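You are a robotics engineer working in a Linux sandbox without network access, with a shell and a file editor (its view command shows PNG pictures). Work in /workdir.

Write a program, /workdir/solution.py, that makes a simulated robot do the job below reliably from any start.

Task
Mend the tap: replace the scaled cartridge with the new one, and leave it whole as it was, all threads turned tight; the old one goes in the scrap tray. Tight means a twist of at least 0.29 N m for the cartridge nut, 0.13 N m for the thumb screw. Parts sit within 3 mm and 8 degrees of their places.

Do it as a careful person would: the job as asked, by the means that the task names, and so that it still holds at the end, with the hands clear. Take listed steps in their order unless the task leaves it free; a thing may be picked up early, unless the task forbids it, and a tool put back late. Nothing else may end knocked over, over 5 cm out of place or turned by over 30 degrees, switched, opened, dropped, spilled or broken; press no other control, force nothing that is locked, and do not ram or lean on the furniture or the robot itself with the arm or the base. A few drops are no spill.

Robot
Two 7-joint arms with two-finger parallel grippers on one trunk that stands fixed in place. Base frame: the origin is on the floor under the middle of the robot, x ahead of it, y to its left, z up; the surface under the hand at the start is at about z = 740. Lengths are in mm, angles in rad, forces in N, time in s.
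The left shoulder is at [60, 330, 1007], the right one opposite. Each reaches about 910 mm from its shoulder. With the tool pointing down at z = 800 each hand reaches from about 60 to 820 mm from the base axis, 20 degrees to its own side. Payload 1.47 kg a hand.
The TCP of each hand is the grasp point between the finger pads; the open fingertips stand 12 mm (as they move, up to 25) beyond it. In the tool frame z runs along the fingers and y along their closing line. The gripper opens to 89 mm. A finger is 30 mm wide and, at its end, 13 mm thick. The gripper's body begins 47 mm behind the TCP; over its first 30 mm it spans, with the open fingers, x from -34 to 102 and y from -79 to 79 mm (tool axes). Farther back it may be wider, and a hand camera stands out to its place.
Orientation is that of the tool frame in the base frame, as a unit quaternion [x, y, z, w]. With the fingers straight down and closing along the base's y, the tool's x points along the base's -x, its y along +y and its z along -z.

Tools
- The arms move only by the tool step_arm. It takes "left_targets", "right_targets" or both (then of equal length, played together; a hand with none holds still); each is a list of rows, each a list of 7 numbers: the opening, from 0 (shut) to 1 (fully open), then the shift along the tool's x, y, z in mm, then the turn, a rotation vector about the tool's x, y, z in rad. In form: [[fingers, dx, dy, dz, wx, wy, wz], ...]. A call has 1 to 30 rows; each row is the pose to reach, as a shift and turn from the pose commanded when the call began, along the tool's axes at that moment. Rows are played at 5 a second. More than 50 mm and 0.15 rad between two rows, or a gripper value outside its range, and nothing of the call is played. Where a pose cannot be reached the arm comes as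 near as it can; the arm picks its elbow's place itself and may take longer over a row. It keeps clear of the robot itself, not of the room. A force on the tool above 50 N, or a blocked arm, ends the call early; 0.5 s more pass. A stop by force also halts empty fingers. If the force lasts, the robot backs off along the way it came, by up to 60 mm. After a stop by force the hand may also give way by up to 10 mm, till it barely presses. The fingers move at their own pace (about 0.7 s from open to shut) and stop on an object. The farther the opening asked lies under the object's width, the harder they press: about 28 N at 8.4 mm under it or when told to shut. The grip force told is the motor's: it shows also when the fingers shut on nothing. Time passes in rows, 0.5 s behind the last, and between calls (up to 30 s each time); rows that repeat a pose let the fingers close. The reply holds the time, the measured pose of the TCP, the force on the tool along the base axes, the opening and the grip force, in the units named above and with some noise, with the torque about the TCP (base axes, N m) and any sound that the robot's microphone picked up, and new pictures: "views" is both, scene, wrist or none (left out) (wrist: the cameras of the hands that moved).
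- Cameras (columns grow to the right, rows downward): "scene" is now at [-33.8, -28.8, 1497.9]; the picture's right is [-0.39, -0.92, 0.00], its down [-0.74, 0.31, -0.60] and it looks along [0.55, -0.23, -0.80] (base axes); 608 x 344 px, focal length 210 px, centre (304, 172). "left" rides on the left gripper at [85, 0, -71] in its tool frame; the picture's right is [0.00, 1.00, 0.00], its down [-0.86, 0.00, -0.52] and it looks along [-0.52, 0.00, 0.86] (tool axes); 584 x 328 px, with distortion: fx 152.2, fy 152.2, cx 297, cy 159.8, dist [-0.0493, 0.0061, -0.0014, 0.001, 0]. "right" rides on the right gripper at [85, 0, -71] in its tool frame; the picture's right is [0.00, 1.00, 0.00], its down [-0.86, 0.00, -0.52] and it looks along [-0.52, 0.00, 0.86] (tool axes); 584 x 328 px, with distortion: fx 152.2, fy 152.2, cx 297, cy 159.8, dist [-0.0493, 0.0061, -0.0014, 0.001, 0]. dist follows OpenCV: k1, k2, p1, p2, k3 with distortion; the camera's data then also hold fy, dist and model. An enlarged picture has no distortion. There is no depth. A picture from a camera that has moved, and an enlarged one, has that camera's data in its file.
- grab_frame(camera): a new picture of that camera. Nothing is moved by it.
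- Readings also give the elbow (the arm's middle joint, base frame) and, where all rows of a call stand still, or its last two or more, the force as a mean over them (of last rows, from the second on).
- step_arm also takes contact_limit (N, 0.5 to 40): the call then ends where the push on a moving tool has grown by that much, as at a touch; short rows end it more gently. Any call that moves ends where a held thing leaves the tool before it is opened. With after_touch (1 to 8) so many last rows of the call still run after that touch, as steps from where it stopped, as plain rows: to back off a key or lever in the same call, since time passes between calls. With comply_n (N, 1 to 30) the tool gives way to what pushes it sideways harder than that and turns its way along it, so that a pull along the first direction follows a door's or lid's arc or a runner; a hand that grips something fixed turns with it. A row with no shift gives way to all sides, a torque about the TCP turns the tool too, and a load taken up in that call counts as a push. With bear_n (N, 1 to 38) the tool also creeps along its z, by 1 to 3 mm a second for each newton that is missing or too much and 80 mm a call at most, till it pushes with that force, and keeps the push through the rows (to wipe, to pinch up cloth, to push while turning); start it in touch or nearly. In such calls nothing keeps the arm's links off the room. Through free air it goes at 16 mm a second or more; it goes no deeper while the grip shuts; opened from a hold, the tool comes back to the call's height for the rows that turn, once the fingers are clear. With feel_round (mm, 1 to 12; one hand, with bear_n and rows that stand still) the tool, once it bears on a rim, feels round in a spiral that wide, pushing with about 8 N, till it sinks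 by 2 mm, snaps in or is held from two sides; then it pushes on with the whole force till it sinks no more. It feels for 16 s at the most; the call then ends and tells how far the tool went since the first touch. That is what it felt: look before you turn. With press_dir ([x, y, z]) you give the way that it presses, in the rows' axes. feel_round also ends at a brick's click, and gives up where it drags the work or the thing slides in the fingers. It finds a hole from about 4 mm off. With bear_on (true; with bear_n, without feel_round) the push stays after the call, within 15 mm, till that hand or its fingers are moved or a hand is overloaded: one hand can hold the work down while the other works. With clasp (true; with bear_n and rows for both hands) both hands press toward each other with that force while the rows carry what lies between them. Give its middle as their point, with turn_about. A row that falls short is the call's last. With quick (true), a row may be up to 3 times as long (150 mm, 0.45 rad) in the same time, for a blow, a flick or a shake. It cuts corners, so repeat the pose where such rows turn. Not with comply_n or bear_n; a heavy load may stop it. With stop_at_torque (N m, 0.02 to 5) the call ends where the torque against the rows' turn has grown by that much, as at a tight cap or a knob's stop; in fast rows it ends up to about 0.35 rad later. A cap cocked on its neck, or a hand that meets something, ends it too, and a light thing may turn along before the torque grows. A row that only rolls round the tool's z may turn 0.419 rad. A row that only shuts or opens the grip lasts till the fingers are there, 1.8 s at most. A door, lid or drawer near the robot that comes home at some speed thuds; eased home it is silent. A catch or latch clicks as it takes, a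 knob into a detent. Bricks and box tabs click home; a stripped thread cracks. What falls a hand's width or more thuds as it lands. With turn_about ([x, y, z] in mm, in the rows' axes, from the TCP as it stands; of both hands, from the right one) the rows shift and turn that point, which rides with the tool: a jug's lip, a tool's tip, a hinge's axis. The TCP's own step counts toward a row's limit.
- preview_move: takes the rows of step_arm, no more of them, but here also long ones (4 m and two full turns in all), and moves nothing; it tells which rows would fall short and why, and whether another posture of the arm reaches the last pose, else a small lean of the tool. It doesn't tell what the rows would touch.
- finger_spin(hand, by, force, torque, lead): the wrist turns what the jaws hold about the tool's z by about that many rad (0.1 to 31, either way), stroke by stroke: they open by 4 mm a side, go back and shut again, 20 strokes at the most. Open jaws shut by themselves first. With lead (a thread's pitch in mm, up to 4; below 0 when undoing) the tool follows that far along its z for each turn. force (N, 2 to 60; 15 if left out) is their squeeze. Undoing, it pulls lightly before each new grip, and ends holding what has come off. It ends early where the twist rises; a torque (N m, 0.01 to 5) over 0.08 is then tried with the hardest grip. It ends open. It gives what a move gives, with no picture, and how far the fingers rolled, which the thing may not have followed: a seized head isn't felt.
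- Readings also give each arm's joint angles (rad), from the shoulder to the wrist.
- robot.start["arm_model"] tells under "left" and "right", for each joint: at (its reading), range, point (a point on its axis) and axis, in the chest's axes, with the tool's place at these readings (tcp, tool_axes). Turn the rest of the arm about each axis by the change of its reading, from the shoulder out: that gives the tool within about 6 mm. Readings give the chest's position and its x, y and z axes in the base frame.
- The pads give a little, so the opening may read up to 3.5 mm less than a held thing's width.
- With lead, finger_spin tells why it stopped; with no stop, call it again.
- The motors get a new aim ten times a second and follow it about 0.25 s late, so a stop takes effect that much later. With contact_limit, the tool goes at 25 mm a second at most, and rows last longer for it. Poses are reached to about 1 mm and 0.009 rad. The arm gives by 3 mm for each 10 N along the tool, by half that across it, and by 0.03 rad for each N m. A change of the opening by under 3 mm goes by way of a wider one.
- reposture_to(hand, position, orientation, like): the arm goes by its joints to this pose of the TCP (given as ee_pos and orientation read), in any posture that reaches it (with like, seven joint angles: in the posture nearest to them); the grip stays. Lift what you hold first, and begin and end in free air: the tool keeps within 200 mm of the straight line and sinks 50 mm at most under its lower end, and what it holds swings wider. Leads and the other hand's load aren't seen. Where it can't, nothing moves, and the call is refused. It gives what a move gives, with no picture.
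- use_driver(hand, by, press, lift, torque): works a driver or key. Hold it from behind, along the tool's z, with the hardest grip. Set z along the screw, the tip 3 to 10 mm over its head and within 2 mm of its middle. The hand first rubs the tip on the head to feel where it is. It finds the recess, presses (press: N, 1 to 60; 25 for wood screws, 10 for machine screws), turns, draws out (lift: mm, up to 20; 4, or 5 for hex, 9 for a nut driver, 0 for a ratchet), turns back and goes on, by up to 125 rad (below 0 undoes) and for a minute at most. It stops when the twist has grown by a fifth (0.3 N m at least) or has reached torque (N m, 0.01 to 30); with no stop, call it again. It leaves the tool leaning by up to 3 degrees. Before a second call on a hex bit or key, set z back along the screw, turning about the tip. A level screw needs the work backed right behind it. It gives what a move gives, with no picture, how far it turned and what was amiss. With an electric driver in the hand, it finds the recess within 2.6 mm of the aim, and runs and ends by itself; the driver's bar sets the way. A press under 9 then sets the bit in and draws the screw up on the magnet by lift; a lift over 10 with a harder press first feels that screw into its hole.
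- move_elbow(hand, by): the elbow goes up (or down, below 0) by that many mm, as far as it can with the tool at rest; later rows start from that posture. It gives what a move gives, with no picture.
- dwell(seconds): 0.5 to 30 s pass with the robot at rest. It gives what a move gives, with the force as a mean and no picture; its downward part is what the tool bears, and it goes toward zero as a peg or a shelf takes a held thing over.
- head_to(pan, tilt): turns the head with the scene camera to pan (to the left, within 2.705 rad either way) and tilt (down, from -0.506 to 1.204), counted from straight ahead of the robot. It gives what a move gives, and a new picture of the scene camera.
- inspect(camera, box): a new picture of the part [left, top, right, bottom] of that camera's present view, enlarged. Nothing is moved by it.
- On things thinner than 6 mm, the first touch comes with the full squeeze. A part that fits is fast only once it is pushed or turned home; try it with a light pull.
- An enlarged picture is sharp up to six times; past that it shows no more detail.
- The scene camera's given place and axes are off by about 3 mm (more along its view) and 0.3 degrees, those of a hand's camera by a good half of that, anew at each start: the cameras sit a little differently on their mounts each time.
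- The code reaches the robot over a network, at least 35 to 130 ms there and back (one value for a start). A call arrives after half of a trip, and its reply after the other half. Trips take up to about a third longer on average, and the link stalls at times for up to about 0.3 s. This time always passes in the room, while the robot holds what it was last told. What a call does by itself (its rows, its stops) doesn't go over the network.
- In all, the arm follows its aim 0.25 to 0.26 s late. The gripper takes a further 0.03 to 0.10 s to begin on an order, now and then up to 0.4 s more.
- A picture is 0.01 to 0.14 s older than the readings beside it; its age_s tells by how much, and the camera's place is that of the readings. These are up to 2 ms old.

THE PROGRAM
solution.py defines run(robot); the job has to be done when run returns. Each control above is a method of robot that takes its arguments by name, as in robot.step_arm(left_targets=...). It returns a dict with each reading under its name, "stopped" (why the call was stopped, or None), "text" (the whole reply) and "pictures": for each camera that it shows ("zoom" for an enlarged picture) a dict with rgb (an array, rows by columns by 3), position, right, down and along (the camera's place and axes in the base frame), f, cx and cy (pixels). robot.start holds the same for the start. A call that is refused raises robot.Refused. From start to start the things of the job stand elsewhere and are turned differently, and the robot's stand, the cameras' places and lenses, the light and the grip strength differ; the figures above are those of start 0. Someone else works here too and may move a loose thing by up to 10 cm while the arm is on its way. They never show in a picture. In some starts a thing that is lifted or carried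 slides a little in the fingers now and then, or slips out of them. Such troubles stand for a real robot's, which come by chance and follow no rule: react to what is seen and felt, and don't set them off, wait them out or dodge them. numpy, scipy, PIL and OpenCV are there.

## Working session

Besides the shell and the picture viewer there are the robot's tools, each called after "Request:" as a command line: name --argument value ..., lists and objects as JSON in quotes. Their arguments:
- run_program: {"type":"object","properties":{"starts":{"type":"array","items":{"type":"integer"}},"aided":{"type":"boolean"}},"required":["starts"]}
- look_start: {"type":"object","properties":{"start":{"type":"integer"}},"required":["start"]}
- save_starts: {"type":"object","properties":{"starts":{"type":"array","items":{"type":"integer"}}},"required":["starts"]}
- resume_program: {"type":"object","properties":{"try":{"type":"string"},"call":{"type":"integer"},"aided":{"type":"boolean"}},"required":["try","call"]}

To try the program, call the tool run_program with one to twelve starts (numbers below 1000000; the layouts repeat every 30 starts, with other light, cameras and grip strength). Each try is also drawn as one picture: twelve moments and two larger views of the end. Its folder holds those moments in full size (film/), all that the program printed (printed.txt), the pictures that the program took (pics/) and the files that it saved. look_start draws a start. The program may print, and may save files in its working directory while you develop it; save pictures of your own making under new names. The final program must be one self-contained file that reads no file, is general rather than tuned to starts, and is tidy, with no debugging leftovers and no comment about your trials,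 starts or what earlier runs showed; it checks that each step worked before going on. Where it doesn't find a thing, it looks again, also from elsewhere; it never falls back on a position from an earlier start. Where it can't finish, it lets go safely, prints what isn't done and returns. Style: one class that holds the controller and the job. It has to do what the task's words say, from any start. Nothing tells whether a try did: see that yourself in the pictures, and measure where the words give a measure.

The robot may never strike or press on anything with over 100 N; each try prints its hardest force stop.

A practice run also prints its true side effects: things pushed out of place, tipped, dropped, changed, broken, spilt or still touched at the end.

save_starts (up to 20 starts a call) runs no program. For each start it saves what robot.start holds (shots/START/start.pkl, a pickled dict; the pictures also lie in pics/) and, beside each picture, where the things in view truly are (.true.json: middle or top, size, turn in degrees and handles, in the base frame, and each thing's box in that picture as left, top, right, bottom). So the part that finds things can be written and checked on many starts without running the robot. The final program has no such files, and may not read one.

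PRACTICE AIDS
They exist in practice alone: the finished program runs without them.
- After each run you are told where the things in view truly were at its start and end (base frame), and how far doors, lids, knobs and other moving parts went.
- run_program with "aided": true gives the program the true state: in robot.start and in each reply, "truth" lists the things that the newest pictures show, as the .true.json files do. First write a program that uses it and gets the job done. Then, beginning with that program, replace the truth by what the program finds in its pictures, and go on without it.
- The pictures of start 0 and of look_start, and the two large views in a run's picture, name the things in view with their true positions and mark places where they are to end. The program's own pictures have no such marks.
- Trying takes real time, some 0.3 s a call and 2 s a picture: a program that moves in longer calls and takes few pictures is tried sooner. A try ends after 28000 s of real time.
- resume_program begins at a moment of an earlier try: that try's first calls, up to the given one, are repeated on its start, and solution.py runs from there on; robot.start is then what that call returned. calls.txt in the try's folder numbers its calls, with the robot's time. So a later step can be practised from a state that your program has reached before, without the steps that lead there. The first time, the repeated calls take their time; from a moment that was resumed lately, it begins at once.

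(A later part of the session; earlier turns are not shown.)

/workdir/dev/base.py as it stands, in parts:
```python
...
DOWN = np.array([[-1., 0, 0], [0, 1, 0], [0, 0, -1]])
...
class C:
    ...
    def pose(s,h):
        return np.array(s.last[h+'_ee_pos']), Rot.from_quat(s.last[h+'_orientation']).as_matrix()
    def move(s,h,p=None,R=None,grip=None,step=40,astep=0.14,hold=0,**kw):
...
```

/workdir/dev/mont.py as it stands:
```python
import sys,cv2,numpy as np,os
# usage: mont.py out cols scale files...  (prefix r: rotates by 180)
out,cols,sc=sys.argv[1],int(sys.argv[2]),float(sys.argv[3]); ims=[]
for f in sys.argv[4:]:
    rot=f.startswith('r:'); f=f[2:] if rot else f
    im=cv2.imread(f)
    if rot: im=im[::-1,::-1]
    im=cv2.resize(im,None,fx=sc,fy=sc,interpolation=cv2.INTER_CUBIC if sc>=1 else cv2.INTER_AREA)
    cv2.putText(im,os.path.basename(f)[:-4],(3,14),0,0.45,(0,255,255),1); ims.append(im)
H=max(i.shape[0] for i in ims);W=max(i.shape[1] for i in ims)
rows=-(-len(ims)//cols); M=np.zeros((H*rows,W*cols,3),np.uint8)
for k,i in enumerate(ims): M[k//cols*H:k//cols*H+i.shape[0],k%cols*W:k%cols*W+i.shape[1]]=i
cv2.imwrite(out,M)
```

Request:
resume_program --try "runs/009_start0" --call 19 --aided true

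```text
start 0: the program ran to its end; ended at 187 s after 51 calls; force stops 0; side effects: none; picture: runs/010_start0/film.png
truly, at the start (base frame, mm): new cartridge middle [517.0, 55.0, 787.0], turned -41.0 degrees; tap lever middle [513.0, -100.0, 873.0], turned -90.0 degrees; cover dome middle [547.0, -100.0, 846.0], turned -90.0 degrees; thumb screw middle [547.0, -100.0, 881.0], turned -90.0 degrees; scrap top [562.0, -363.0, 744.0], turned -105.0 degrees; scrap tray middle [562.0, -363.0, 755.0], turned -105.0 degrees; mixer tap middle [512.0, -100.0, 790.0], turned -90.0 degrees
truly, at the end (base frame, mm): new cartridge middle [517.0, 55.0, 787.0], turned -41.0 degrees; tap lever middle [513.0, -100.0, 872.0], turned -90.0 degrees; cover dome middle [547.0, -100.0, 846.0], turned -90.0 degrees; thumb screw middle [476.0, 73.0, 769.0], turned 89.0 degrees; scrap top [562.0, -363.0, 744.0], turned -105.0 degrees; mixer tap middle [512.0, -100.0, 790.0], turned -90.0 degrees; tap kit board middle [527.0, 136.0, 754.0], turned -100.0 degrees; tap leaflet middle [758.0, -121.0, 873.0], turned -88.0 degrees; scrap tray middle [562.0, -363.0, 755.0], turned -105.0 degrees
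.05, 0.03, 0.0] w 62.2 0.1 
  TRUTH {'name': 'tap lever', 'centre': [513.0, -100.0, 872.0], 'size': [39.0, 107.0, 17.0], 'yaw': -90.0, 'tilt': 3, 'foot_top_z': [860.0, 884.0]}
left move [420. -10. 950.] -> [416.5, -9.3, 952.6] F [0.2, 0.5, 0.8] M [0.02, 0.0, -0.02] w 62.2 0.1 
left move [ 547. -100.  950.] -> [427.3, -16.1, 951.1] F [0.1, -0.5, -0.1] M [0.0, -0.01, -0.01] w 71.4 0.1 
left move [ 547. -100.  865.] -> [428.4, -16.5, 950.1] F [-0.8, 0.3, -0.1] M [-0.04, -0.02, 0.0] w 71.4 0.1 
left move [ 547. -100.  865.] -> [429.1, -16.9, 950.2] F [0.5, -0.1, -0.2] M [0.03, 0.02, -0.02] w 71.4 0.1 
left move [429.1 -16.9 950.2] -> [429.2, -16.9, 950.2] F [0.0, -0.2, -0.3] M [0.01, 0.0, -0.03] w 35.6 0.0 
left move [508.8 -73.  933.2] -> [430.8, -19.5, 946.8] F [0.9, 0.4, -0.3] M [0.02, 0.0, 0.0] w 35.6 0.2 
left move [511.5 -75.4 931.7] -> [433.3, -20.8, 946.7] F [0.7, 0.2, -0.9] M [-0.03, -0.03, 0.0] w 35.6 0.1 
left move [512.3 -75.8 931.6] -> [434.9, -23.2, 945.3] F [0.0, 0.8, -0.4] M [-0.01, -0.03, 0.0] w 35.6 0.0 
left move [515.  -78.1 930.8] -> [436.8, -25.2, 942.5] F [-0.3, -1.0, -0.3] M [0.02, 0.0, 0.02] w 35.6 0.1 
left move [517.8 -80.2 929.6] -> [438.1, -27.5, 940.0] F [1.0, -1.1, -0.4] M [0.01, 0.03, 0.0] w 35.6 0.1 
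left move [520.6 -82.4 928.6] -> [438.8, -29.5, 937.6] F [0.0, 0.9, 0.1] M [-0.02, -0.02, -0.02] w 35.6 0.0 
left move [520.8 -82.9 928.1] -> [440.9, -32.1, 936.1] F [0.4, 0.1, -1.3] M [0.01, -0.04, 0.01] w 35.6 0.0 
left move [523.8 -85.1 927.4] -> [441.7, -32.7, 934.9] F [-0.9, -0.8, -0.7] M [0.04, 0.03, -0.03] w 35.6 0.0 
left move [524.  -85.3 927.2] -> [444.4, -34.7, 934.2] F [-0.5, 0.2, 0.6] M [0.03, 0.02, 0.01] w 35.6 0.1 
left move [527.1 -87.4 926.8] -> [445.4, -34.7, 933.8] F [0.2, 0.2, -0.1] M [-0.03, -0.03, 0.0] w 35.6 0.0 
left move [527.3 -87.4 926.7] -> [446.9, -36.9, 932.0] F [0.2, -0.2, -0.1] M [-0.01, -0.05, -0.06] w 35.6 0.0 
left move [ 547. -100.  925.] -> [447.5, -38.1, 931.1] F [0.0, -0.2, -0.3] M [-0.02, 0.02, -0.01] w 35.6 0.0 
  TRUTH {'name': 'cover dome', 'centre': [547.0, -100.0, 846.0], 'size': [50.0, 50.0, 36.0], 'yaw': -90.0, 'tilt': 0, 'foot_top_z': [828.0, 864.0]}
  TRUTH {'name': 'scaled cartridge', 'centre': [546.0, -100.0, 848.0], 'size': [34.0, 37.0, 66.0], 'yaw': -90.0, 'tilt': 0, 'foot_top_z': [815.0, 881.0]}
dict_keys(['new cartridge', 'tap lever', 'cover dome', 'thumb screw', 'scrap', 'mixer tap', 'tap leaflet', 'tap kit board', 'scrap tray', 'scaled cartridge', 'clip pack', 'olive pack'])
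```

```bash
cd /workdir; head -42 runs/010_start0/printed.txt | cut -c1-250
```

```text
left move [ 547. -100.  960.] -> [547.2, -101.0, 956.6] F [1.3, 0.7, 0.3] M [-0.07, 0.06, 0.0] w 21.7 27.5 
left move [475.4  74.  960. ] -> [475.0, 73.9, 958.5] F [-0.4, -0.5, -0.2] M [0.0, 0.01, 0.02] w 21.7 28.1 
left move [475.4  74.  840. ] -> [472.9, 75.8, 843.8] F [0.0, 0.4, -0.1] M [-0.05, -0.01, 0.03] w 21.7 27.9 
left move [475.4  74.  815. ] -> [477.7, 74.9, 814.3] F [-0.3, -1.6, -0.7] M [0.02, -0.01, -0.03] w 21.7 28.2 
left move [475.4  74.  815. ] -> [474.9, 71.8, 813.8] F [-0.3, -0.4, -0.9] M [-0.01, -0.02, 0.03] w 21.7 27.9 
  TRUTH {'name': 'thumb screw', 'centre': [475.0, 72.0, 785.0], 'size': [22.0, 22.0, 25.0], 'yaw': 89.0, 'tilt': 1, 'foot_top_z': [772.0, 797.0]}
left move [475.4  74.  795. ] -> [475.6, 73.1, 797.9] F [0.3, -0.9, 1.0] M [-0.02, -0.01, -0.02] w 21.7 28.2 stopped in row 7 (left hand): the force on the tool changed by as much as was asked; the commanded pose now lies on the row's line, as far al
left move [475.6  73.1 797.9] -> [476.0, 74.1, 798.0] F [-0.1, -0.3, 0.2] M [0.02, -0.03, 0.02] w 35.5 0.1 
left move [475.4  74.  860. ] -> [475.4, 73.6, 861.3] F [0.2, 0.2, 0.0] M [-0.04, 0.01, 0.0] w 35.5 0.0 
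  TRUTH {'name': 'thumb screw', 'centre': [476.0, 73.0, 769.0], 'size': [22.0, 22.0, 25.0], 'yaw': 89.0, 'tilt': 0, 'foot_top_z': [756.0, 781.0]}
left move [475.4  74.  960. ] -> [475.9, 74.5, 958.6] F [-0.3, 1.0, -1.2] M [0.03, 0.03, -0.02] w 35.5 0.1 
left move [ 547. -100.  950.] -> [507.8, -7.3, 953.9] F [-0.5, 0.5, 0.4] M [-0.02, -0.01, 0.01] w 62.4 0.1 
left move [ 547. -100.  891.] -> [507.4, -7.5, 953.0] F [-0.3, 0.3, -0.7] M [-0.03, -0.01, -0.04] w 62.4 0.0 
left move [ 547. -100.  891.] -> [508.0, -8.6, 951.7] F [0.0, 0.1, -0.6] M [0.06, 0.0, -0.01] w 62.4 0.1 
left move [508.   -8.6 951.7] -> [508.0, -8.6, 951.8] F [-0.1, 0.5, 0.5] M [0.0, 0.02, 0.0] w 22.3 0.0 
left move [ 547. -100.  920.] -> [507.3, -10.3, 951.0] F [-0.2, -0.7, 0.8] M [-0.01, 0.01, 0.02] w 22.3 0.0 
  TRUTH {'name': 'tap lever', 'centre': [513.0, -100.0, 872.0], 'size': [39.0, 107.0, 17.0], 'yaw': -90.0, 'tilt': 3, 'foot_top_z': [860.0, 884.0]}
  TRUTH {'name': 'cover dome', 'centre': [547.0, -100.0, 846.0], 'size': [50.0, 50.0, 36.0], 'yaw': -90.0, 'tilt': 0, 'foot_top_z': [828.0, 864.0]}
  TRUTH {'name': 'scaled cartridge', 'centre': [546.0, -100.0, 848.0], 'size': [34.0, 37.0, 66.0], 'yaw': -90.0, 'tilt': 0, 'foot_top_z': [815.0, 881.0]}
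left move [ 547. -100.  950.] -> [506.6, -12.0, 950.8] F [-0.5, 0.4, -0.1] M [-0.02, 0.01, -0.04] w 22.3 0.0 
  TRUTH {'name': 'tap lever', 'centre': [513.0, -100.0, 872.0], 'size': [39.0, 107.0, 17.0], 'yaw': -90.0, 'tilt': 3, 'foot_top_z': [860.0, 884.0]}
left move [420. -10. 950.] -> [420.8, -11.9, 949.3] F [-1.1, -0.4, 1.5] M [0.04, -0.08, -0.03] w 22.3 0.0 
left move [420. -10. 780.] -> [421.5, -12.5, 888.4] F [-0.3, 0.2, -0.4] M [-0.01, 0.01, -0.02] w 22.3 0.1 
left move [420.6 -11.  813.7] -> [416.1, -11.5, 826.4] F [-0.9, 0.4, -0.7] M [0.01, -0.01, 0.01] w 22.3 0.1 
left move [420. -10. 760.] -> [417.1, -12.0, 785.2] F [-0.5, 0.2, 0.1] M [-0.03, 0.01, -0.03] w 22.3 0.0 
left move [417.1 -12.  785.2] -> [417.1, -12.0, 785.2] F [-0.1, -0.5, 0.0] M [0.04, -0.01, -0.03] w 62.2 0.1 
left move [420. -10. 850.] -> [421.0, -9.3, 849.0] F [-0.2, 1.1, -0.3] M [-0.05, 0.03, 0.0] w 62.2 0.1 
  TRUTH {'name': 'tap lever', 'centre': [513.0, -100.0, 872.0], 'size': [39.0, 107.0, 17.0], 'yaw': -90.0, 'tilt': 3, 'foot_top_z': [860.0, 884.0]}
left move [420. -10. 950.] -> [416.5, -9.3, 952.6] F [0.2, 0.5, 0.8] M [0.02, 0.0, -0.02] w 62.2 0.1 
left move [ 547. -100.  950.] -> [427.3, -16.1, 951.1] F [0.1, -0.5, -0.1] M [0.0, -0.01, -0.01] w 71.4 0.1 
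left move [ 547. -100.  865.] -> [428.4, -16.5, 950.1] F [-0.8, 0.3, -0.1] M [-0.04, -0.02, 0.0] w 71.4 0.1 
left move [ 547. -100.  865.] -> [429.1, -16.9, 950.2] F [0.5, -0.1, -0.2] M [0.03, 0.02, -0.02] w 71.4 0.1 
left move [429.1 -16.9 950.2] -> [429.2, -16.9, 950.2] F [0.0, -0.2, -0.3] M [0.01, 0.0, -0.03] w 35.6 0.0 
left move [508.8 -73.  933.2] -> [430.8, -19.5, 946.8] F [0.9, 0.4, -0.3] M [0.02, 0.0, 0.0] w 35.6 0.2 
left move [511.5 -75.4 931.7] -> [433.3, -20.8, 946.7] F [0.7, 0.2, -0.9] M [-0.03, -0.03, 0.0] w 35.6 0.1 
left move [512.3 -75.8 931.6] -> [434.9, -23.2, 945.3] F [0.0, 0.8, -0.4] M [-0.01, -0.03, 0.0] w 35.6 0.0 
left move [515.  -78.1 930.8] -> [436.8, -25.2, 942.5] F [-0.3, -1.0, -0.3] M [0.02, 0.0, 0.02] w 35.6 0.1 
left move [517.8 -80.2 929.6] -> [438.1, -27.5, 940.0] F [1.0, -1.1, -0.4] M [0.01, 0.03, 0.0] w 35.6 0.1 
left move [520.6 -82.4 928.6] -> [438.8, -29.5, 937.6] F [0.0, 0.9, 0.1] M [-0.02, -0.02, -0.02] w 35.6 0.0 
left move [520.8 -82.9 928.1] -> [440.9, -32.1, 936.1] F [0.4, 0.1, -1.3] M [0.01, -0.04, 0.01] w 35.6 0.0 
left move [523.8 -85.1 927.4] -> [441.7, -32.7, 934.9] F [-0.9, -0.8, -0.7] M [0.04, 0.03, -0.03] w 35.6 0.0 
left move [524.  -85.3 927.2] -> [444.4, -34.7, 934.2] F [-0.5, 0.2, 0.6] M [0.03, 0.02, 0.01] w 35.6 0.1 
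```

View /workdir/runs/010_start0/film.png

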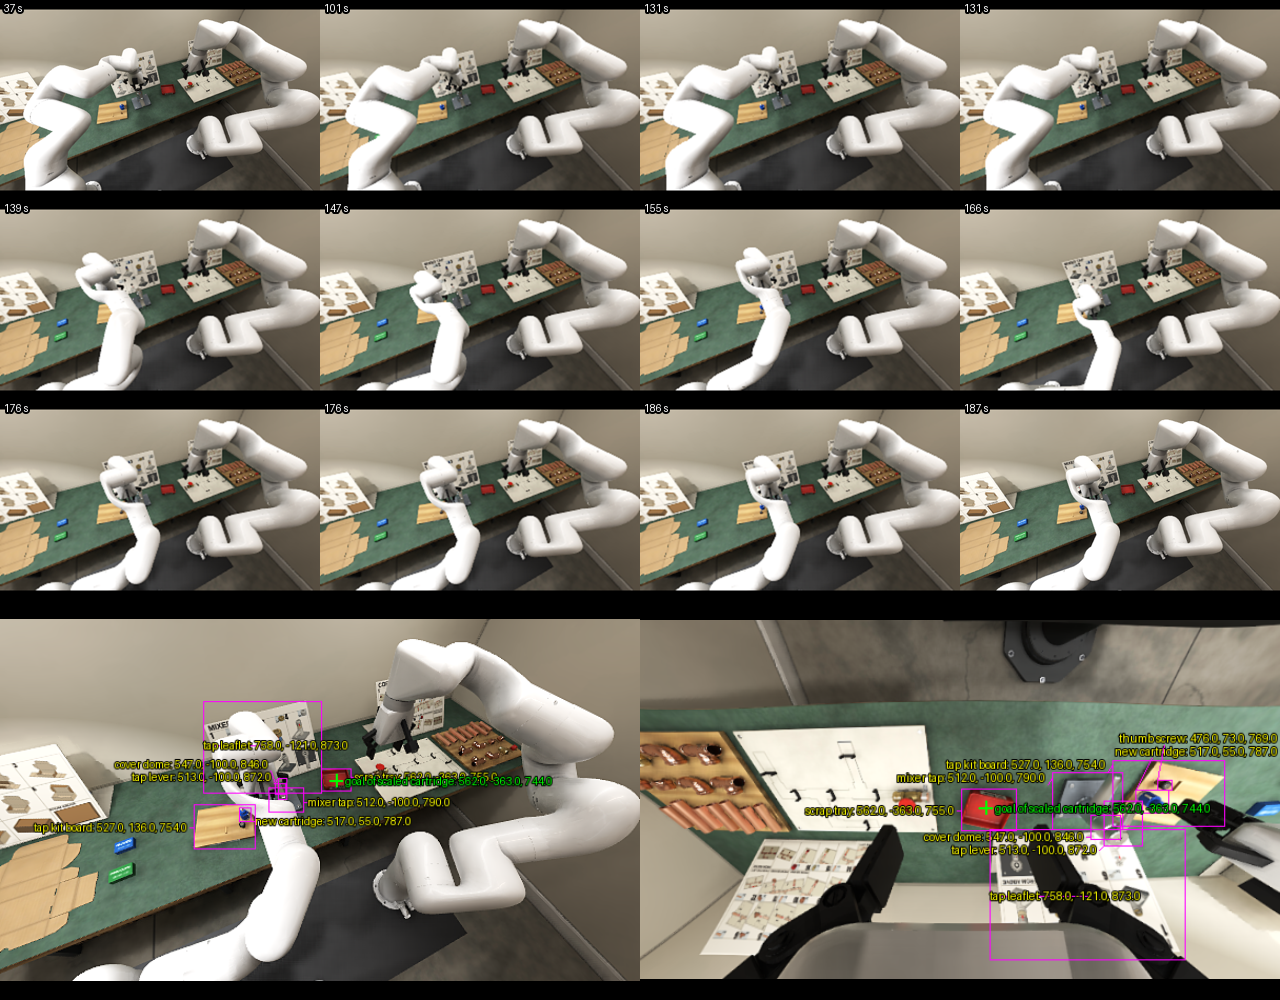

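```bash
cd /workdir; sed -n '18,45p' runs/010_start0/calls.txt | tr '\n' ';'; cat > dev/e6.py <<'E'
def run(robot):
    c=C(robot); L='left'
    print(robot.start['text'])
    p,R=c.pose(L); d=R.T@(np.array([547,-100,950])-p)
    r=robot.preview_move(left_targets=[[0.5,*[float(x) for x in d*k],0,0,0] for k in (0.33,0.66,1)])
    print(r)
    r=c.move(L,[547,-100,950],DOWN); print(r['text'])
E
cat dev/base.py dev/e6.py > solution.py
```

```text
18 131.4 s inspect;19 133.5 s step_arm;20 134.6 s dwell;21 136.3 s step_arm;22 136.3 s inspect;23 138.7 s step_arm;24 140.7 s step_arm;25 140.8 s inspect;26 141.6 s step_arm;27 142.3 s step_arm;28 142.5 s inspect;29 144.6 s step_arm;30 146.0 s step_arm;31 147.0 s step_arm;32 147.1 s inspect;33 148.3 s step_arm;34 149.7 s step_arm;35 149.8 s inspect;36 150.6 s step_arm;37 151.4 s step_arm;38 153.5 s step_arm;39 153.6 s inspect;40 154.4 s step_arm;41 154.5 s inspect;42 155.3 s step_arm;43 155.4 s inspect;44 156.7 s step_arm;45 157.7 s step_arm;
```

Request:
resume_program --try "runs/010_start0" --call 33 --aided true

```text
start 0: the program ran to its end; ended at 150 s after 2 calls; force stops 0; side effects: none; picture: runs/011_start0/film.png
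truly, at the start (base frame, mm): new cartridge middle [517.0, 55.0, 787.0], turned -41.0 degrees; tap lever middle [513.0, -100.0, 873.0], turned -90.0 degrees; cover dome middle [547.0, -100.0, 846.0], turned -90.0 degrees; thumb screw middle [547.0, -100.0, 881.0], turned -90.0 degrees; scrap top [562.0, -363.0, 744.0], turned -105.0 degrees; scrap tray middle [562.0, -363.0, 755.0], turned -105.0 degrees; mixer tap middle [512.0, -100.0, 790.0], turned -90.0 degrees
truly, at the end (base frame, mm): new cartridge middle [517.0, 55.0, 787.0], turned -41.0 degrees; tap lever middle [513.0, -100.0, 872.0], turned -90.0 degrees; cover dome middle [547.0, -100.0, 846.0], turned -90.0 degrees; thumb screw middle [476.0, 73.0, 769.0], turned 89.0 degrees; scrap top [562.0, -363.0, 744.0], turned -105.0 degrees; mixer tap middle [512.0, -100.0, 790.0], turned -90.0 degrees; tap kit board middle [527.0, 136.0, 754.0], turned -100.0 degrees; tap leaflet middle [758.0, -121.0, 873.0], turned -88.0 degrees; scrap tray middle [562.0, -363.0, 755.0], turned -105.0 degrees
m reaches the last pose)', 'left hand would fall short': 'row 2, 3 (row 2: joint 7 at its end (1 is at the shoulder); short by 36.0 mm and 0.0 rad; another posture of the arm reaches the last pose)', 'truth': [{'name': 'new cartridge', 'centre': [517.0, 55.0, 787.0], 'size': [34.0, 37.0, 66.0], 'yaw': -41.0, 'tilt': 0, 'foot_top_z': [754.0, 820.0]}, {'name': 'tap lever', 'centre': [513.0, -100.0, 872.0], 'size': [39.0, 107.0, 17.0], 'yaw': -90.0, 'tilt': 3, 'foot_top_z': [860.0, 884.0]}, {'name': 'cover dome', 'centre': [547.0, -100.0, 846.0], 'size': [50.0, 50.0, 36.0], 'yaw': -90.0, 'tilt': 0, 'foot_top_z': [828.0, 864.0]}, {'name': 'thumb screw', 'centre': [476.0, 73.0, 769.0], 'size': [22.0, 22.0, 25.0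], 'yaw': 89.0, 'tilt': 0, 'foot_top_z': [756.0, 781.0]}, {'name': 'scrap', 'top': [562.0, -363.0, 744.0], 'size': [114.0, 94.0], 'yaw': -105.0}, {'name': 'tap kit board', 'centre': [527.0, 136.0, 754.0], 'size': [220.0, 170.0, 29.0], 'yaw': -100.0, 'tilt': 0, 'foot_top_z': [740.0, 769.0]}, {'name': 'mixer tap', 'centre': [512.0, -100.0, 790.0], 'size': [140.0, 160.0, 101.0], 'yaw': -90.0, 'tilt': 0, 'foot_top_z': [740.0, 841.0]}, {'name': 'scrap tray', 'centre': [562.0, -363.0, 755.0], 'size': [120.0, 100.0, 30.0], 'yaw': -105.0, 'tilt': 0, 'foot_top_z': [740.0, 770.0]}, {'name': 'tap leaflet', 'centre': [758.0, -121.0, 873.0], 'size': [420.0, 193.0, 265.0], 'yaw': -88.0, 'tilt': 0, 'foot_top_z': [740.0, 1005.0]}], 'pictures': {}}
left move [ 547. -100.  950.] -> [507.8, -6.8, 953.6] F [-0.4, -0.4, -0.1] M [0.03, 0.02, -0.04] w 35.7 0.1 
t: 149.8
left_ee_pos: [507.8, -6.8, 953.6]
left_orientation: [0.0, 1.0, -0.002, -0.003]
left_ft_force: [-0.4, -0.4, -0.1]
left_moment: [0.03, 0.02, -0.04]
left_width: 35.7
left_grasp_force: 0.1
left_joint angles: [1.478, 1.588, -2.103, 1.567, 1.597, 2.11, 3.065]
left_elbow: [130.5, 41.3, 1029.9]
left hand out of reach, approached as far as the arm can: row 3 (row 3: joint 7 at its end (1 is at the shoulder); short by 27.0 mm and 0.0 rad)
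right_ee_pos: [378.5, -420.3, 1050.4]
right_orientation: [0.0, 1.0, 0.0, 0.0]
right_ft_force: [-0.3, 1.1, 0.0]
right_moment: [0.01, -0.01, -0.01]
right_width: 88.6
right_grasp_force: 0.1
right_joint angles: [1.157, -1.066, -0.85, 2.204, -0.733, 1.752, -2.648]
right_elbow: [0.9, -563.8, 1180.9]
left joints allow a turn about the tool's z of: [6.109, 0.0]
chest position: [0.1, 0.1, 1006.8]
chest axes: [[1.0, -0.0001, 0.0], [0.0001, 1.0, 0.0], [0.0, 0.0, 1.0]]
head pan, tilt: [-0.4, 0.929]
```

```bash
cd /workdir; cat > dev/base.py <<'E'
import numpy as np, cv2
from scipy.spatial.transform import Rotation as Rot
DOWN = np.array([[-1., 0, 0], [0, 1, 0], [0, 0, -1]])
def Rz(a): return Rot.from_rotvec([0,0,a]).as_matrix()
def Ry(a): return Rot.from_rotvec([0,a,0]).as_matrix()
def Rx(a): return Rot.from_rotvec([a,0,0]).as_matrix()
def wrap(a): return (a+np.pi)%(2*np.pi)-np.pi
class C:
    def __init__(s, robot):
        s.r = robot; s.last = {}; s.truth={}
        s.note(robot.start)
        if 'left_ee_pos' not in s.last: s.note(robot.dwell(seconds=0.5))
        s.grip={h:max(0,min(1,(s.last[h+'_width']-(10 if s.last[h+'_grasp_force']>5 else 0))/88.7)) for h in ('left','right')}
    def note(s, rep):
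        s.last={**s.last,**rep}
        for t in rep.get('truth') or []: s.truth[t['name']]=t
        return rep
    def pose(s,h):
        return np.array(s.last[h+'_ee_pos']), Rot.from_quat(s.last[h+'_orientation']).as_matrix()
    def yaw(s,h):
        p,R=s.pose(h); y=np.arctan2(-R[0,1],R[1,1]); e=p+[0,0,0]-np.array(s.last[h+'_elbow']); az=np.arctan2(e[1],e[0])
        j=s.last[h+'_joint angles'][6]; est=az+(j+np.pi)*(1 if h=='left' else -1)
        return est+wrap(y-est)
    def move(s,h,p=None,yaw=None,tilt=0,grip=None,step=45,astep=0.145,hold=0,**kw):
        p0,R0=s.pose(h); y0=s.yaw(h)
        p=p0 if p is None else np.array(p,float); yaw=y0 if yaw is None else yaw
        if grip is not None: s.grip[h]=grip
        T0=Rot.from_matrix(Rz(-y0)@R0@DOWN).as_rotvec(); T1=np.array([0,tilt,0.])
        n=int(max(1,np.ceil(np.linalg.norm(p-p0)/step),np.ceil(np.hypot(yaw-y0,np.linalg.norm(T1-T0))/astep)))
        poses=[(p0+(p-p0)*i/n, Rz(y0+(yaw-y0)*i/n)@Rot.from_rotvec(T0+(T1-T0)*i/n).as_matrix()@DOWN) for i in list(range(1,n+1))+[n]*hold]
        while poses:
            part,poses=poses[:20],poses[20:]
            rows=[[s.grip[h],*(R0.T@(q-p0)),*Rot.from_matrix(R0.T@R).as_rotvec()] for q,R in part]
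            rep=s.note(s.r.step_arm(**{h+'_targets':[[float(x) for x in r] for r in rows]},views='none',**kw))
            p0,R0=part[-1]
            if rep['stopped']: break
        ex={k:v for k,v in rep.items() if 'reach' in k or 'sound' in k or 'feel' in k or 'felt' in k or 'heard' in k}
        print(h[0],np.round(p,1),'->',rep[h+'_ee_pos'],'y%.3f'%s.yaw(h),'j7',rep[h+'_joint angles'][6],'F',rep[h+'_ft_force'],'M',rep[h+'_moment'],'w',rep[h+'_width'],rep[h+'_grasp_force'],(rep['stopped'] or '')[:70],ex or '')
        return rep
    def fine(s,h,p,yaw=None,n=1,tol=0.6,**kw):
        for i in range(n+1):
            r=s.move(h,p,yaw,**kw)
            if np.linalg.norm(s.pose(h)[0]-p)<tol or r['stopped']: break
        return r
    def brief(s,h,r):
        print('   ',' | '.join(l.replace(h+'_','') for l in r['text'].split('\n') if not l.startswith(('left_' if h=='right' else 'right_','chest','head'))))
    def spin(s,h,**kw):
        r=s.note(s.r.finger_spin(hand=h,**kw)); s.grip[h]=max(0,r[h+'_width']-(10 if r[h+'_grasp_force']>5 else 0))/88.7
        print('SPIN',kw); s.brief(h,r)
        return r
    def show(s,*names):
        for n in names:
            t=s.truth.get(n); print('  TRUTH',[v for k,v in t.items() if k!='box'] if t else None)
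def zoom_at(c,cam,P,half):
    h=cam
    p,R=c.pose(h); o=p+R@np.array([85,0,-71.]); ax=R@np.array([[0,1,0],[-0.8556,0,-0.5178],[-0.5178,0,0.8556]]).T
    q=ax.T@(np.array(P)-o); x,y=q[0]/q[2],q[1]/q[2]; r2=x*x+y*y; k=1-0.0493*r2+0.0061*r2*r2
    u,v=297+152.2*x*k,160+152.2*y*k; s=152.2*half/q[2]
    return c.note(c.r.inspect(camera=cam,box=[int(max(0,u-s*1.78)),int(max(0,v-s)),int(min(584,u+s*1.78)),int(min(328,v+s))]))
E
cat > dev/e5.py <<'E'
def run(robot):
    c=C(robot); L='left'
    X,Y=547,-100
    S=np.array([475.4,74.0,0])
    print('yaw',c.yaw(L))
    c.move(L,[X,Y,960],0)
    zoom_at(c,L,[X,Y,900],60)
    c.move(L,S+[0,0,960],0)
    c.move(L,S+[0,0,840],0)
    zoom_at(c,L,S+[0,0,780],50)
    c.fine(L,S+[0,0,815],0)
    zoom_at(c,L,S+[0,0,775],30); c.show('thumb screw')
    r=c.move(L,S+[0,0,795],0,step=3,contact_limit=3)
    c.move(L,grip=0.4,hold=2)
    c.move(L,S+[0,0,860],0)
    zoom_at(c,L,S+[0,0,780],40); c.show('thumb screw')
    c.move(L,S+[0,0,960],0)
    c.move(L,[X,Y,950],0,grip=0.7)
    zoom_at(c,L,[X,Y,880],40)
    c.fine(L,[X,Y,891],0)
    c.move(L,grip=0.25,hold=4)
    zoom_at(c,L,[X,Y,875],40)
    c.move(L,[X,Y,920],0,step=4,contact_limit=20)
    zoom_at(c,L,[X,Y,885],50); c.show('tap lever','cover dome','scaled cartridge')
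    c.move(L,[X,Y,950],0)
    zoom_at(c,L,[X,Y,885],50); c.show('tap lever')
    # lever on the bench
    P=np.array([400,20,0])
    c.move(L,P+[0,0,950],0)
    c.move(L,P+[0,0,780],0)
    c.move(L,P+[0,0,760],0,step=3,contact_limit=3)
    c.move(L,grip=0.7,hold=2)
    c.move(L,P+[0,0,850],0)
    zoom_at(c,L,P+[-30,0,750],70); c.show('tap lever')
    c.move(L,P+[0,0,950],0)
    c.move(L,[X,Y,950],0,grip=0.8)
    zoom_at(c,L,[X,Y,865],40)
    c.fine(L,[X,Y,865],0)
    c.move(L,grip=0.4,hold=4)
    zoom_at(c,L,[X,Y,850],40)
    c.move(L,[X,Y,925],0,step=4,contact_limit=25)
    zoom_at(c,L,[X,Y,865],50); c.show('cover dome','scaled cartridge'); print(c.truth.keys())
E
cat dev/base.py dev/e5.py > solution.py
```

```text
(no output)
```

Request:
resume_program --try "runs/009_start0" --call 19 --aided true

```text
start 0: the program ran to its end; ended at 181 s after 39 calls; force stops 0; side effects: mt dome is still touched; picture: runs/012_start0/film.png
truly, at the start (base frame, mm): new cartridge middle [517.0, 55.0, 787.0], turned -41.0 degrees; tap lever middle [513.0, -100.0, 873.0], turned -90.0 degrees; cover dome middle [547.0, -100.0, 846.0], turned -90.0 degrees; thumb screw middle [547.0, -100.0, 881.0], turned -90.0 degrees; scrap top [562.0, -363.0, 744.0], turned -105.0 degrees; scrap tray middle [562.0, -363.0, 755.0], turned -105.0 degrees; mixer tap middle [512.0, -100.0, 790.0], turned -90.0 degrees
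truly, at the end (base frame, mm): new cartridge middle [517.0, 55.0, 787.0], turned -41.0 degrees; tap lever middle [364.0, 20.0, 747.0], turned -90.0 degrees; cartridge nut middle [547.0, -100.0, 843.0], turned -90.0 degrees; cover dome middle [546.0, -101.0, 903.0], turned -90.0 degrees; thumb screw middle [479.0, -16.0, 751.0], turned 38.0 degrees; scaled cartridge middle [546.0, -100.0, 848.0], turned -90.0 degrees; scrap top [562.0, -363.0, 744.0], turned -105.0 degrees; mixer tap middle [512.0, -100.0, 790.0], turned -90.0 degrees; tap leaflet middle [758.0, -121.0, 873.0], turned -88.0 degrees; tap kit board middle [527.0, 136.0, 754.0], turned -100.0 degrees; scrap tray middle [562.0, -363.0, 755.0], turned -105.0 degrees
8.0  
l [ 547. -100.  920.] -> [546.8, -100.7, 920.7] y-0.006 j7 -2.215 F [-0.4, -0.8, -0.4] M [0.0, -0.03, 0.02] w 39.1 27.7  
  TRUTH ['tap lever', [512.0, -101.0, 902.0], [39.0, 107.0, 17.0], -90.0, 4, [890.0, 915.0]]
  TRUTH ['cover dome', [547.0, -100.0, 846.0], [50.0, 50.0, 36.0], -90.0, 0, [828.0, 864.0]]
  TRUTH ['scaled cartridge', [546.0, -100.0, 848.0], [34.0, 37.0, 66.0], -90.0, 0, [815.0, 881.0]]
l [ 547. -100.  950.] -> [548.6, -98.9, 951.5] y0.004 j7 -2.229 F [-0.5, 0.4, -0.7] M [-0.02, -0.01, -0.04] w 39.1 27.9  
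  TRUTH ['tap lever', [514.0, -99.0, 933.0], [39.0, 107.0, 17.0], -90.0, 3, [922.0, 945.0]]
l [400.  20. 950.] -> [401.2, 18.4, 950.0] y-0.004 j7 -2.403 F [-0.4, 0.0, 0.2] M [0.01, -0.03, -0.03] w 39.1 28.0  
l [400.  20. 780.] -> [396.8, 19.1, 778.5] y0.006 j7 -2.129 F [-0.3, -0.2, -1.3] M [-0.01, -0.02, 0.0] w 39.1 28.2  
l [400.  20. 760.] -> [399.1, 20.7, 765.8] y0.006 j7 -2.11 F [-0.9, 0.4, -0.6] M [0.0, -0.01, 0.01] w 39.1 27.6 stopped in row 7 (left hand): the force on the tool changed by as much 
l [399.1  20.7 765.8] -> [398.6, 21.3, 765.7] y-0.000 j7 -2.114 F [-0.5, 0.2, 0.1] M [0.0, 0.02, 0.0] w 62.3 0.1  
l [400.  20. 850.] -> [400.5, 20.0, 848.5] y0.002 j7 -2.269 F [-0.2, 0.4, -1.0] M [-0.03, 0.02, -0.03] w 62.3 0.2  
  TRUTH ['tap lever', [364.0, 20.0, 747.0], [39.0, 107.0, 17.0], -90.0, 6, [733.0, 761.0]]
l [400.  20. 950.] -> [397.8, 21.7, 952.0] y0.000 j7 -2.429 F [0.6, 0.4, -0.2] M [0.0, 0.08, -0.01] w 62.3 0.0  
l [ 547. -100.  950.] -> [547.8, -102.3, 950.3] y0.000 j7 -2.215 F [0.3, -0.6, -0.1] M [0.05, -0.01, 0.01] w 71.1 0.1  
l [ 547. -100.  865.] -> [549.0, -97.7, 864.4] y-0.002 j7 -2.187 F [-0.5, 0.0, 0.5] M [0.0, -0.03, -0.03] w 71.1 0.0  
l [ 547. -100.  865.] -> [546.6, -100.3, 865.8] y-0.002 j7 -2.182 F [0.4, -0.4, -1.0] M [-0.01, 0.02, -0.01] w 71.1 0.0  
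l [ 546.6 -100.3  865.8] -> [546.7, -100.0, 865.9] y-0.002 j7 -2.182 F [1.4, 3.1, 2.8] M [0.05, 0.05, -0.05] w 49.6 28.0  
l [ 547. -100.  925.] -> [546.2, -100.9, 923.5] y-0.002 j7 -2.206 F [-0.7, -0.1, -0.6] M [-0.03, -0.02, -0.01] w 49.6 27.7  {'heard': 'pop'}
  TRUTH ['cover dome', [546.0, -101.0, 903.0], [50.0, 50.0, 36.0], -90.0, 1, [885.0, 921.0]]
  TRUTH ['scaled cartridge', [546.0, -100.0, 848.0], [34.0, 37.0, 66.0], -90.0, 0, [815.0, 881.0]]
dict_keys(['new cartridge', 'tap lever', 'cover dome', 'thumb screw', 'scrap', 'mixer tap', 'tap leaflet', 'tap kit board', 'scrap tray', 'scaled cartridge', 'clip pack', 'olive pack', 'cartridge nut'])
```

```bash
cd /workdir; head -22 runs/012_start0/printed.txt | cut -c1-200; python3 dev/mont.py pics/a.png 3 0.9 $(ls runs/012_start0/pics/*zoom.png | tail -12 | sed 's/^/r:/')
```

```text
yaw 5.329071445925887
l [ 547. -100.  960.] -> [547.5, -99.0, 959.1] y0.004 j7 -2.236 F [-0.7, 0.0, 0.2] M [0.02, 0.01, -0.02] w 21.7 27.7  
l [475.4  74.  960. ] -> [475.4, 73.8, 961.8] y0.004 j7 -2.543 F [-0.4, -0.5, -0.1] M [0.0, 0.01, 0.02] w 21.7 28.1  
l [475.4  74.  840. ] -> [475.9, 73.4, 841.4] y-0.006 j7 -2.433 F [-0.1, -0.1, 0.6] M [0.03, 0.02, 0.0] w 21.7 27.2  
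l [475.4  74.  815. ] -> [474.3, 72.4, 814.8] y-0.006 j7 -2.393 F [1.0, 0.1, 0.4] M [-0.03, -0.01, -0.01] w 21.7 27.8  
l [475.4  74.  815. ] -> [475.9, 75.0, 814.4] y0.004 j7 -2.391 F [-0.2, -0.4, -0.6] M [-0.01, -0.02, -0.03] w 21.7 27.8  
  TRUTH ['thumb screw', [476.0, 75.0, 785.0], [22.0, 22.0, 25.0], 90.0, 1, [773.0, 798.0]]
l [475.4  74.  795. ] -> [475.5, 75.3, 810.9] y0.004 j7 -2.386 F [0.1, 0.3, 0.9] M [-0.02, 0.0, 0.02] w 21.7 27.9 stopped in row 3 (left hand): the force on the tool changed by as much 
l [475.5  75.3 810.9] -> [476.5, 75.0, 810.7] y0.004 j7 -2.386 F [-0.2, 0.7, 0.4] M [0.04, 0.02, -0.01] w 35.8 0.3  
l [475.4  74.  860. ] -> [475.2, 74.1, 859.8] y0.002 j7 -2.449 F [0.1, 0.0, 0.5] M [-0.01, 0.01, 0.0] w 35.8 0.2  
  TRUTH ['thumb screw', [477.0, -18.0, 751.0], [22.0, 22.0, 25.0], 38.0, 90, [740.0, 762.0]]
l [475.4  74.  960. ] -> [476.1, 73.5, 958.7] y-0.006 j7 -2.55 F [-0.2, 0.2, 0.3] M [-0.01, 0.04, -0.04] w 35.8 0.1  
l [ 547. -100.  950.] -> [547.9, -99.0, 950.5] y0.002 j7 -2.227 F [0.2, 0.1, 0.4] M [-0.02, 0.02, 0.01] w 62.3 0.0  
l [ 547. -100.  891.] -> [546.1, -100.7, 890.5] y0.002 j7 -2.201 F [-1.2, -0.5, -0.4] M [-0.01, 0.01, -0.03] w 62.3 0.1  
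l [ 547. -100.  891.] -> [547.5, -99.4, 890.2] y0.002 j7 -2.204 F [-0.2, 1.1, -1.4] M [0.0, 0.0, -0.02] w 62.3 0.2  
l [547.5 -99.4 890.2] -> [547.2, -99.5, 890.3] y0.002 j7 -2.203 F [-0.5, -0.1, 0.0] M [0.0, 0.01, 0.02] w 39.1 28.0  
l [ 547. -100.  920.] -> [546.8, -100.7, 920.7] y-0.006 j7 -2.215 F [-0.4, -0.8, -0.4] M [0.0, -0.03, 0.02] w 39.1 27.7  
  TRUTH ['tap lever', [512.0, -101.0, 902.0], [39.0, 107.0, 17.0], -90.0, 4, [890.0, 915.0]]
  TRUTH ['cover dome', [547.0, -100.0, 846.0], [50.0, 50.0, 36.0], -90.0, 0, [828.0, 864.0]]
  TRUTH ['scaled cartridge', [546.0, -100.0, 848.0], [34.0, 37.0, 66.0], -90.0, 0, [815.0, 881.0]]
l [ 547. -100.  950.] -> [548.6, -98.9, 951.5] y0.004 j7 -2.229 F [-0.5, 0.4, -0.7] M [-0.02, -0.01, -0.04] w 39.1 27.9  
  TRUTH ['tap lever', [514.0, -99.0, 933.0], [39.0, 107.0, 17.0], -90.0, 3, [922.0, 945.0]]
```

View /workdir/pics/a.png

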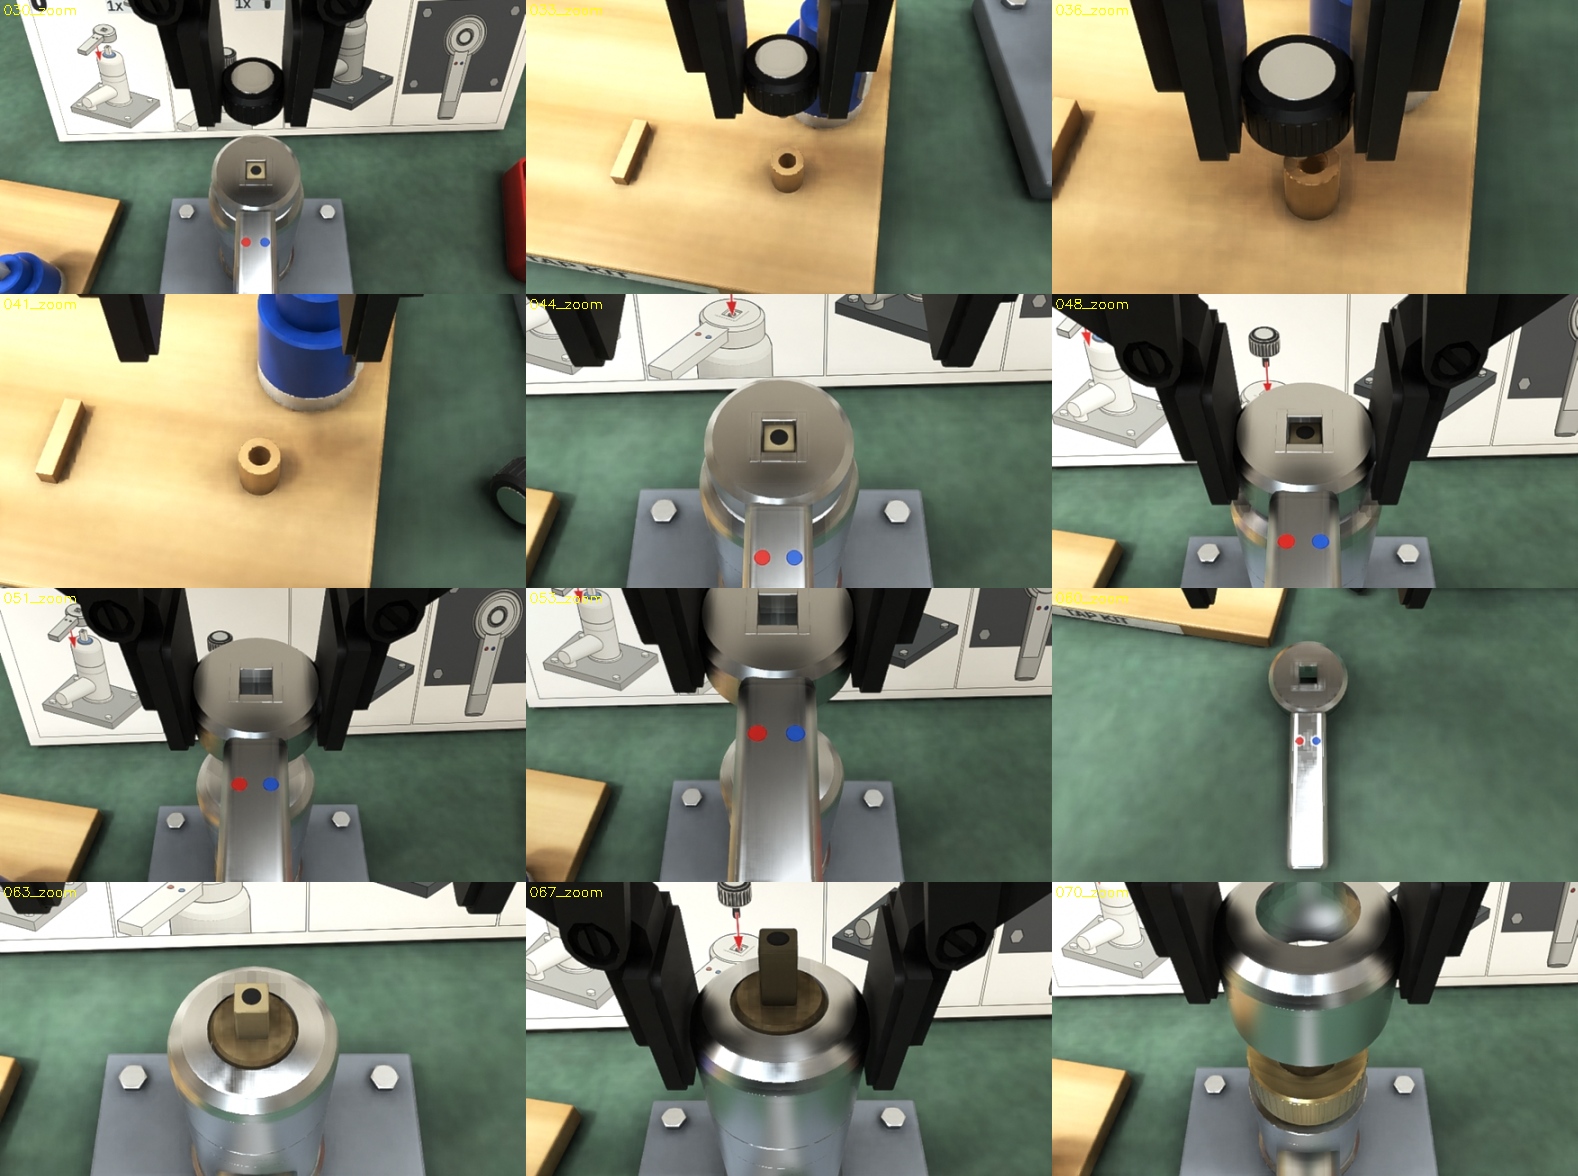

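```bash
cd /workdir; tail -3 runs/012_start0/calls.txt; cat >> dev/base.py <<'E'
def twist(c,h,by,lead,grip=None,rate=0.41,hold=0,**kw):
    """by: rad about the tool's z (positive screws in)"""
    if grip is not None: c.grip[h]=grip
    n=int(np.ceil(abs(by)/rate))
    rows=[[c.grip[h],0,0,float(lead*by*i/n/2/np.pi),0,0,float(by*i/n)] for i in list(range(1,n+1))+[n]*hold]
    rep=c.note(c.r.step_arm(**{h+'_targets':rows},views='none',**kw))
    ex={k:v for k,v in rep.items() if 'reach' in k or 'heard' in k}
    print('twist',by,'t',rep['t'],rep[h+'_ee_pos'],'y%.3f'%c.yaw(h),'j7',rep[h+'_joint angles'][6],'F',rep[h+'_ft_force'],'M',rep[h+'_moment'],'w',rep[h+'_width'],rep[h+'_grasp_force'],(rep['stopped'] or '')[:70],ex or '')
    return rep
E
cat > dev/e7.py <<'E'
def run(robot):
    c=C(robot); L='left'
    X,Y=547,-100
    c.move(L,[X,Y,960],0)
    P=np.array([400,120,0])
    c.move(L,P+[0,0,960],0)
    c.move(L,P+[0,0,790],0)
    c.move(L,P+[0,0,770],0,step=3,contact_limit=3)
    c.move(L,grip=0.8,hold=2)
    c.move(L,P+[0,0,850],0)
    zoom_at(c,L,P+[0,0,760],50); c.show('cover dome')
    c.move(L,P+[0,0,960],0)
    c.move(L,[X,Y,940],0,grip=0.65)
    zoom_at(c,L,[X,Y,855],40); c.show('cartridge nut')
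    c.fine(L,[X,Y,860],0)
    zoom_at(c,L,[X,Y,850],40)
    c.move(L,grip=0.35,hold=2)
    twist(c,L,-0.2,1.5,rate=0.05)
    twist(c,L,-0.3,1.5,rate=0.1)
    twist(c,L,-4.5,1.5); zoom_at(c,L,[X,Y,850],40); c.show('cartridge nut')
    for k in range(5):
        c.move(L,grip=0.62)
        twist(c,L,5,0)
        c.move(L,grip=0.35)
        twist(c,L,-5,1.5); zoom_at(c,L,[X,Y,850],40); c.show('cartridge nut')
        p,R=c.pose(L)
        r=c.move(L,p+[0,0,3],hold=2)
        if r['left_ft_force'][2]>-3: break
        c.move(L,p)
    c.move(L,[X,Y,930],step=4,contact_limit=10)
    zoom_at(c,L,[X,Y,865],50); c.show('cartridge nut','scaled cartridge')
E
cat dev/base.py dev/e7.py > solution.py
```

```text
56 177.0 s inspect
57 180.7 s step_arm
58 180.7 s inspect
```

Request:
resume_program --try "runs/012_start0" --call 57 --aided true

```text
start 0: the program ran to its end; ended at 228 s after 33 calls; force stops 0; side effects: mt nut is still touched; picture: runs/013_start0/film.png
truly, at the start (base frame, mm): new cartridge middle [517.0, 55.0, 787.0], turned -41.0 degrees; tap lever middle [513.0, -100.0, 873.0], turned -90.0 degrees; cover dome middle [547.0, -100.0, 846.0], turned -90.0 degrees; thumb screw middle [547.0, -100.0, 881.0], turned -90.0 degrees; scrap top [562.0, -363.0, 744.0], turned -105.0 degrees; scrap tray middle [562.0, -363.0, 755.0], turned -105.0 degrees; mixer tap middle [512.0, -100.0, 790.0], turned -90.0 degrees
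truly, at the end (base frame, mm): new cartridge middle [517.0, 55.0, 787.0], turned -41.0 degrees; tap lever middle [364.0, 20.0, 747.0], turned -90.0 degrees; cartridge nut middle [547.0, -100.0, 846.0], turned 51.0 degrees; cover dome middle [399.0, 120.0, 758.0], turned -90.0 degrees; thumb screw middle [461.0, 21.0, 756.0], turned -117.0 degrees; scaled cartridge middle [546.0, -100.0, 848.0], turned -90.0 degrees; scrap top [562.0, -363.0, 744.0], turned -105.0 degrees; mixer tap middle [512.0, -100.0, 790.0], turned -90.0 degrees; tap leaflet middle [758.0, -121.0, 873.0], turned -88.0 degrees; tap kit board middle [527.0, 136.0, 754.0], turned -100.0 degrees; scrap tray middle [562.0, -363.0, 755.0], turned -105.0 degrees
.2, -99.6, 861.1] y0.000 j7 -2.173 F [0.0, -0.6, -0.2] M [0.0, 0.02, -0.01] w 57.8 0.0  
l [546.2 -99.6 861.1] -> [546.2, -99.8, 861.2] y0.000 j7 -2.173 F [-1.4, 1.6, 2.4] M [-0.12, 0.17, 0.17] w 45.0 28.0  
twist -0.2 t 200.0 [546.3, -99.9, 861.2] y0.200 j7 -1.988 F [0.9, -2.6, -0.2] M [0.49, 0.16, 0.05] w 45.0 27.8  
twist -0.3 t 201.2 [546.4, -100.0, 861.3] y0.497 j7 -1.714 F [2.8, -5.3, 0.2] M [0.35, 0.09, -0.07] w 45.0 28.2  
twist -4.5 t 204.0 [546.9, -99.1, 862.5] y5.002 j7 2.47 F [3.4, -3.8, -2.3] M [-0.1, 0.37, -0.05] w 45.0 27.7  
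  TRUTH ['cartridge nut', [547.0, -100.0, 844.0], [45.0, 45.0, 22.0], -164.0, 0, [833.0, 855.0]]
l [546.9 -99.1 862.5] -> [546.0, -99.5, 863.7] y4.996 j7 2.471 F [-0.7, 0.4, -0.4] M [0.01, -0.02, -0.02] w 55.1 0.1  
twist 5 t 209.1 [546.4, -98.8, 863.1] y-0.006 j7 -2.18 F [0.2, -0.6, -0.8] M [0.0, -0.01, 0.02] w 55.1 0.0  
l [546.4 -98.8 863.1] -> [546.4, -99.7, 862.8] y-0.006 j7 -2.178 F [0.6, -2.7, 0.2] M [0.27, 0.05, 0.06] w 45.1 27.8  
twist -5 t 213.8 [546.9, -99.3, 864.3] y4.999 j7 2.471 F [0.2, -0.5, -1.1] M [0.0, -0.06, -0.03] w 45.1 28.0  
  TRUTH ['cartridge nut', [547.0, -100.0, 845.0], [45.0, 45.0, 22.0], 124.0, 0, [834.0, 856.0]]
l [546.9 -99.3 867.3] -> [546.9, -99.3, 864.3] y4.999 j7 2.473 F [4.0, -4.2, -6.7] M [-0.02, -0.21, -0.02] w 45.1 28.1  
l [546.9 -99.3 864.3] -> [546.9, -99.3, 864.3] y4.999 j7 2.473 F [0.3, -1.5, -6.3] M [-0.04, -0.17, -0.03] w 45.1 27.6  
l [546.9 -99.3 864.3] -> [546.9, -99.5, 867.3] y4.999 j7 2.473 F [0.2, 0.1, -0.7] M [0.01, -0.03, 0.0] w 54.9 0.0  
twist 5 t 221.2 [546.4, -100.1, 867.9] y-0.008 j7 -2.182 F [-0.5, -0.6, 0.8] M [0.02, -0.02, -0.01] w 54.9 0.0  
l [ 546.4 -100.1  867.9] -> [546.7, -99.9, 867.8] y-0.006 j7 -2.18 F [1.0, 0.1, -0.6] M [0.05, 0.0, -0.04] w 45.6 27.2  
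twist -5 t 225.7 [546.9, -99.5, 869.2] y5.002 j7 2.477 F [1.7, -1.6, 0.3] M [-0.04, -0.22, -0.07] w 45.6 28.0  
  TRUTH ['cartridge nut', [547.0, -100.0, 846.0], [45.0, 45.0, 22.0], 50.0, 0, [835.0, 857.0]]
l [546.9 -99.5 872.2] -> [546.9, -99.5, 869.2] y5.002 j7 2.477 F [3.6, -3.4, -1.8] M [-0.01, -0.26, -0.04] w 45.6 27.8  
l [ 547. -100.  930.] -> [546.9, -99.4, 869.4] y5.006 j7 2.482 F [1.8, -0.9, 0.1] M [-0.05, 0.03, 0.07] w 45.6 28.3 stopped in row 3 (left hand): the force on the tool changed by as much 
  TRUTH ['cartridge nut', [547.0, -100.0, 846.0], [45.0, 45.0, 22.0], 51.0, 0, [835.0, 857.0]]
  TRUTH ['scaled cartridge', [546.0, -100.0, 848.0], [34.0, 37.0, 66.0], -90.0, 0, [815.0, 881.0]]
```

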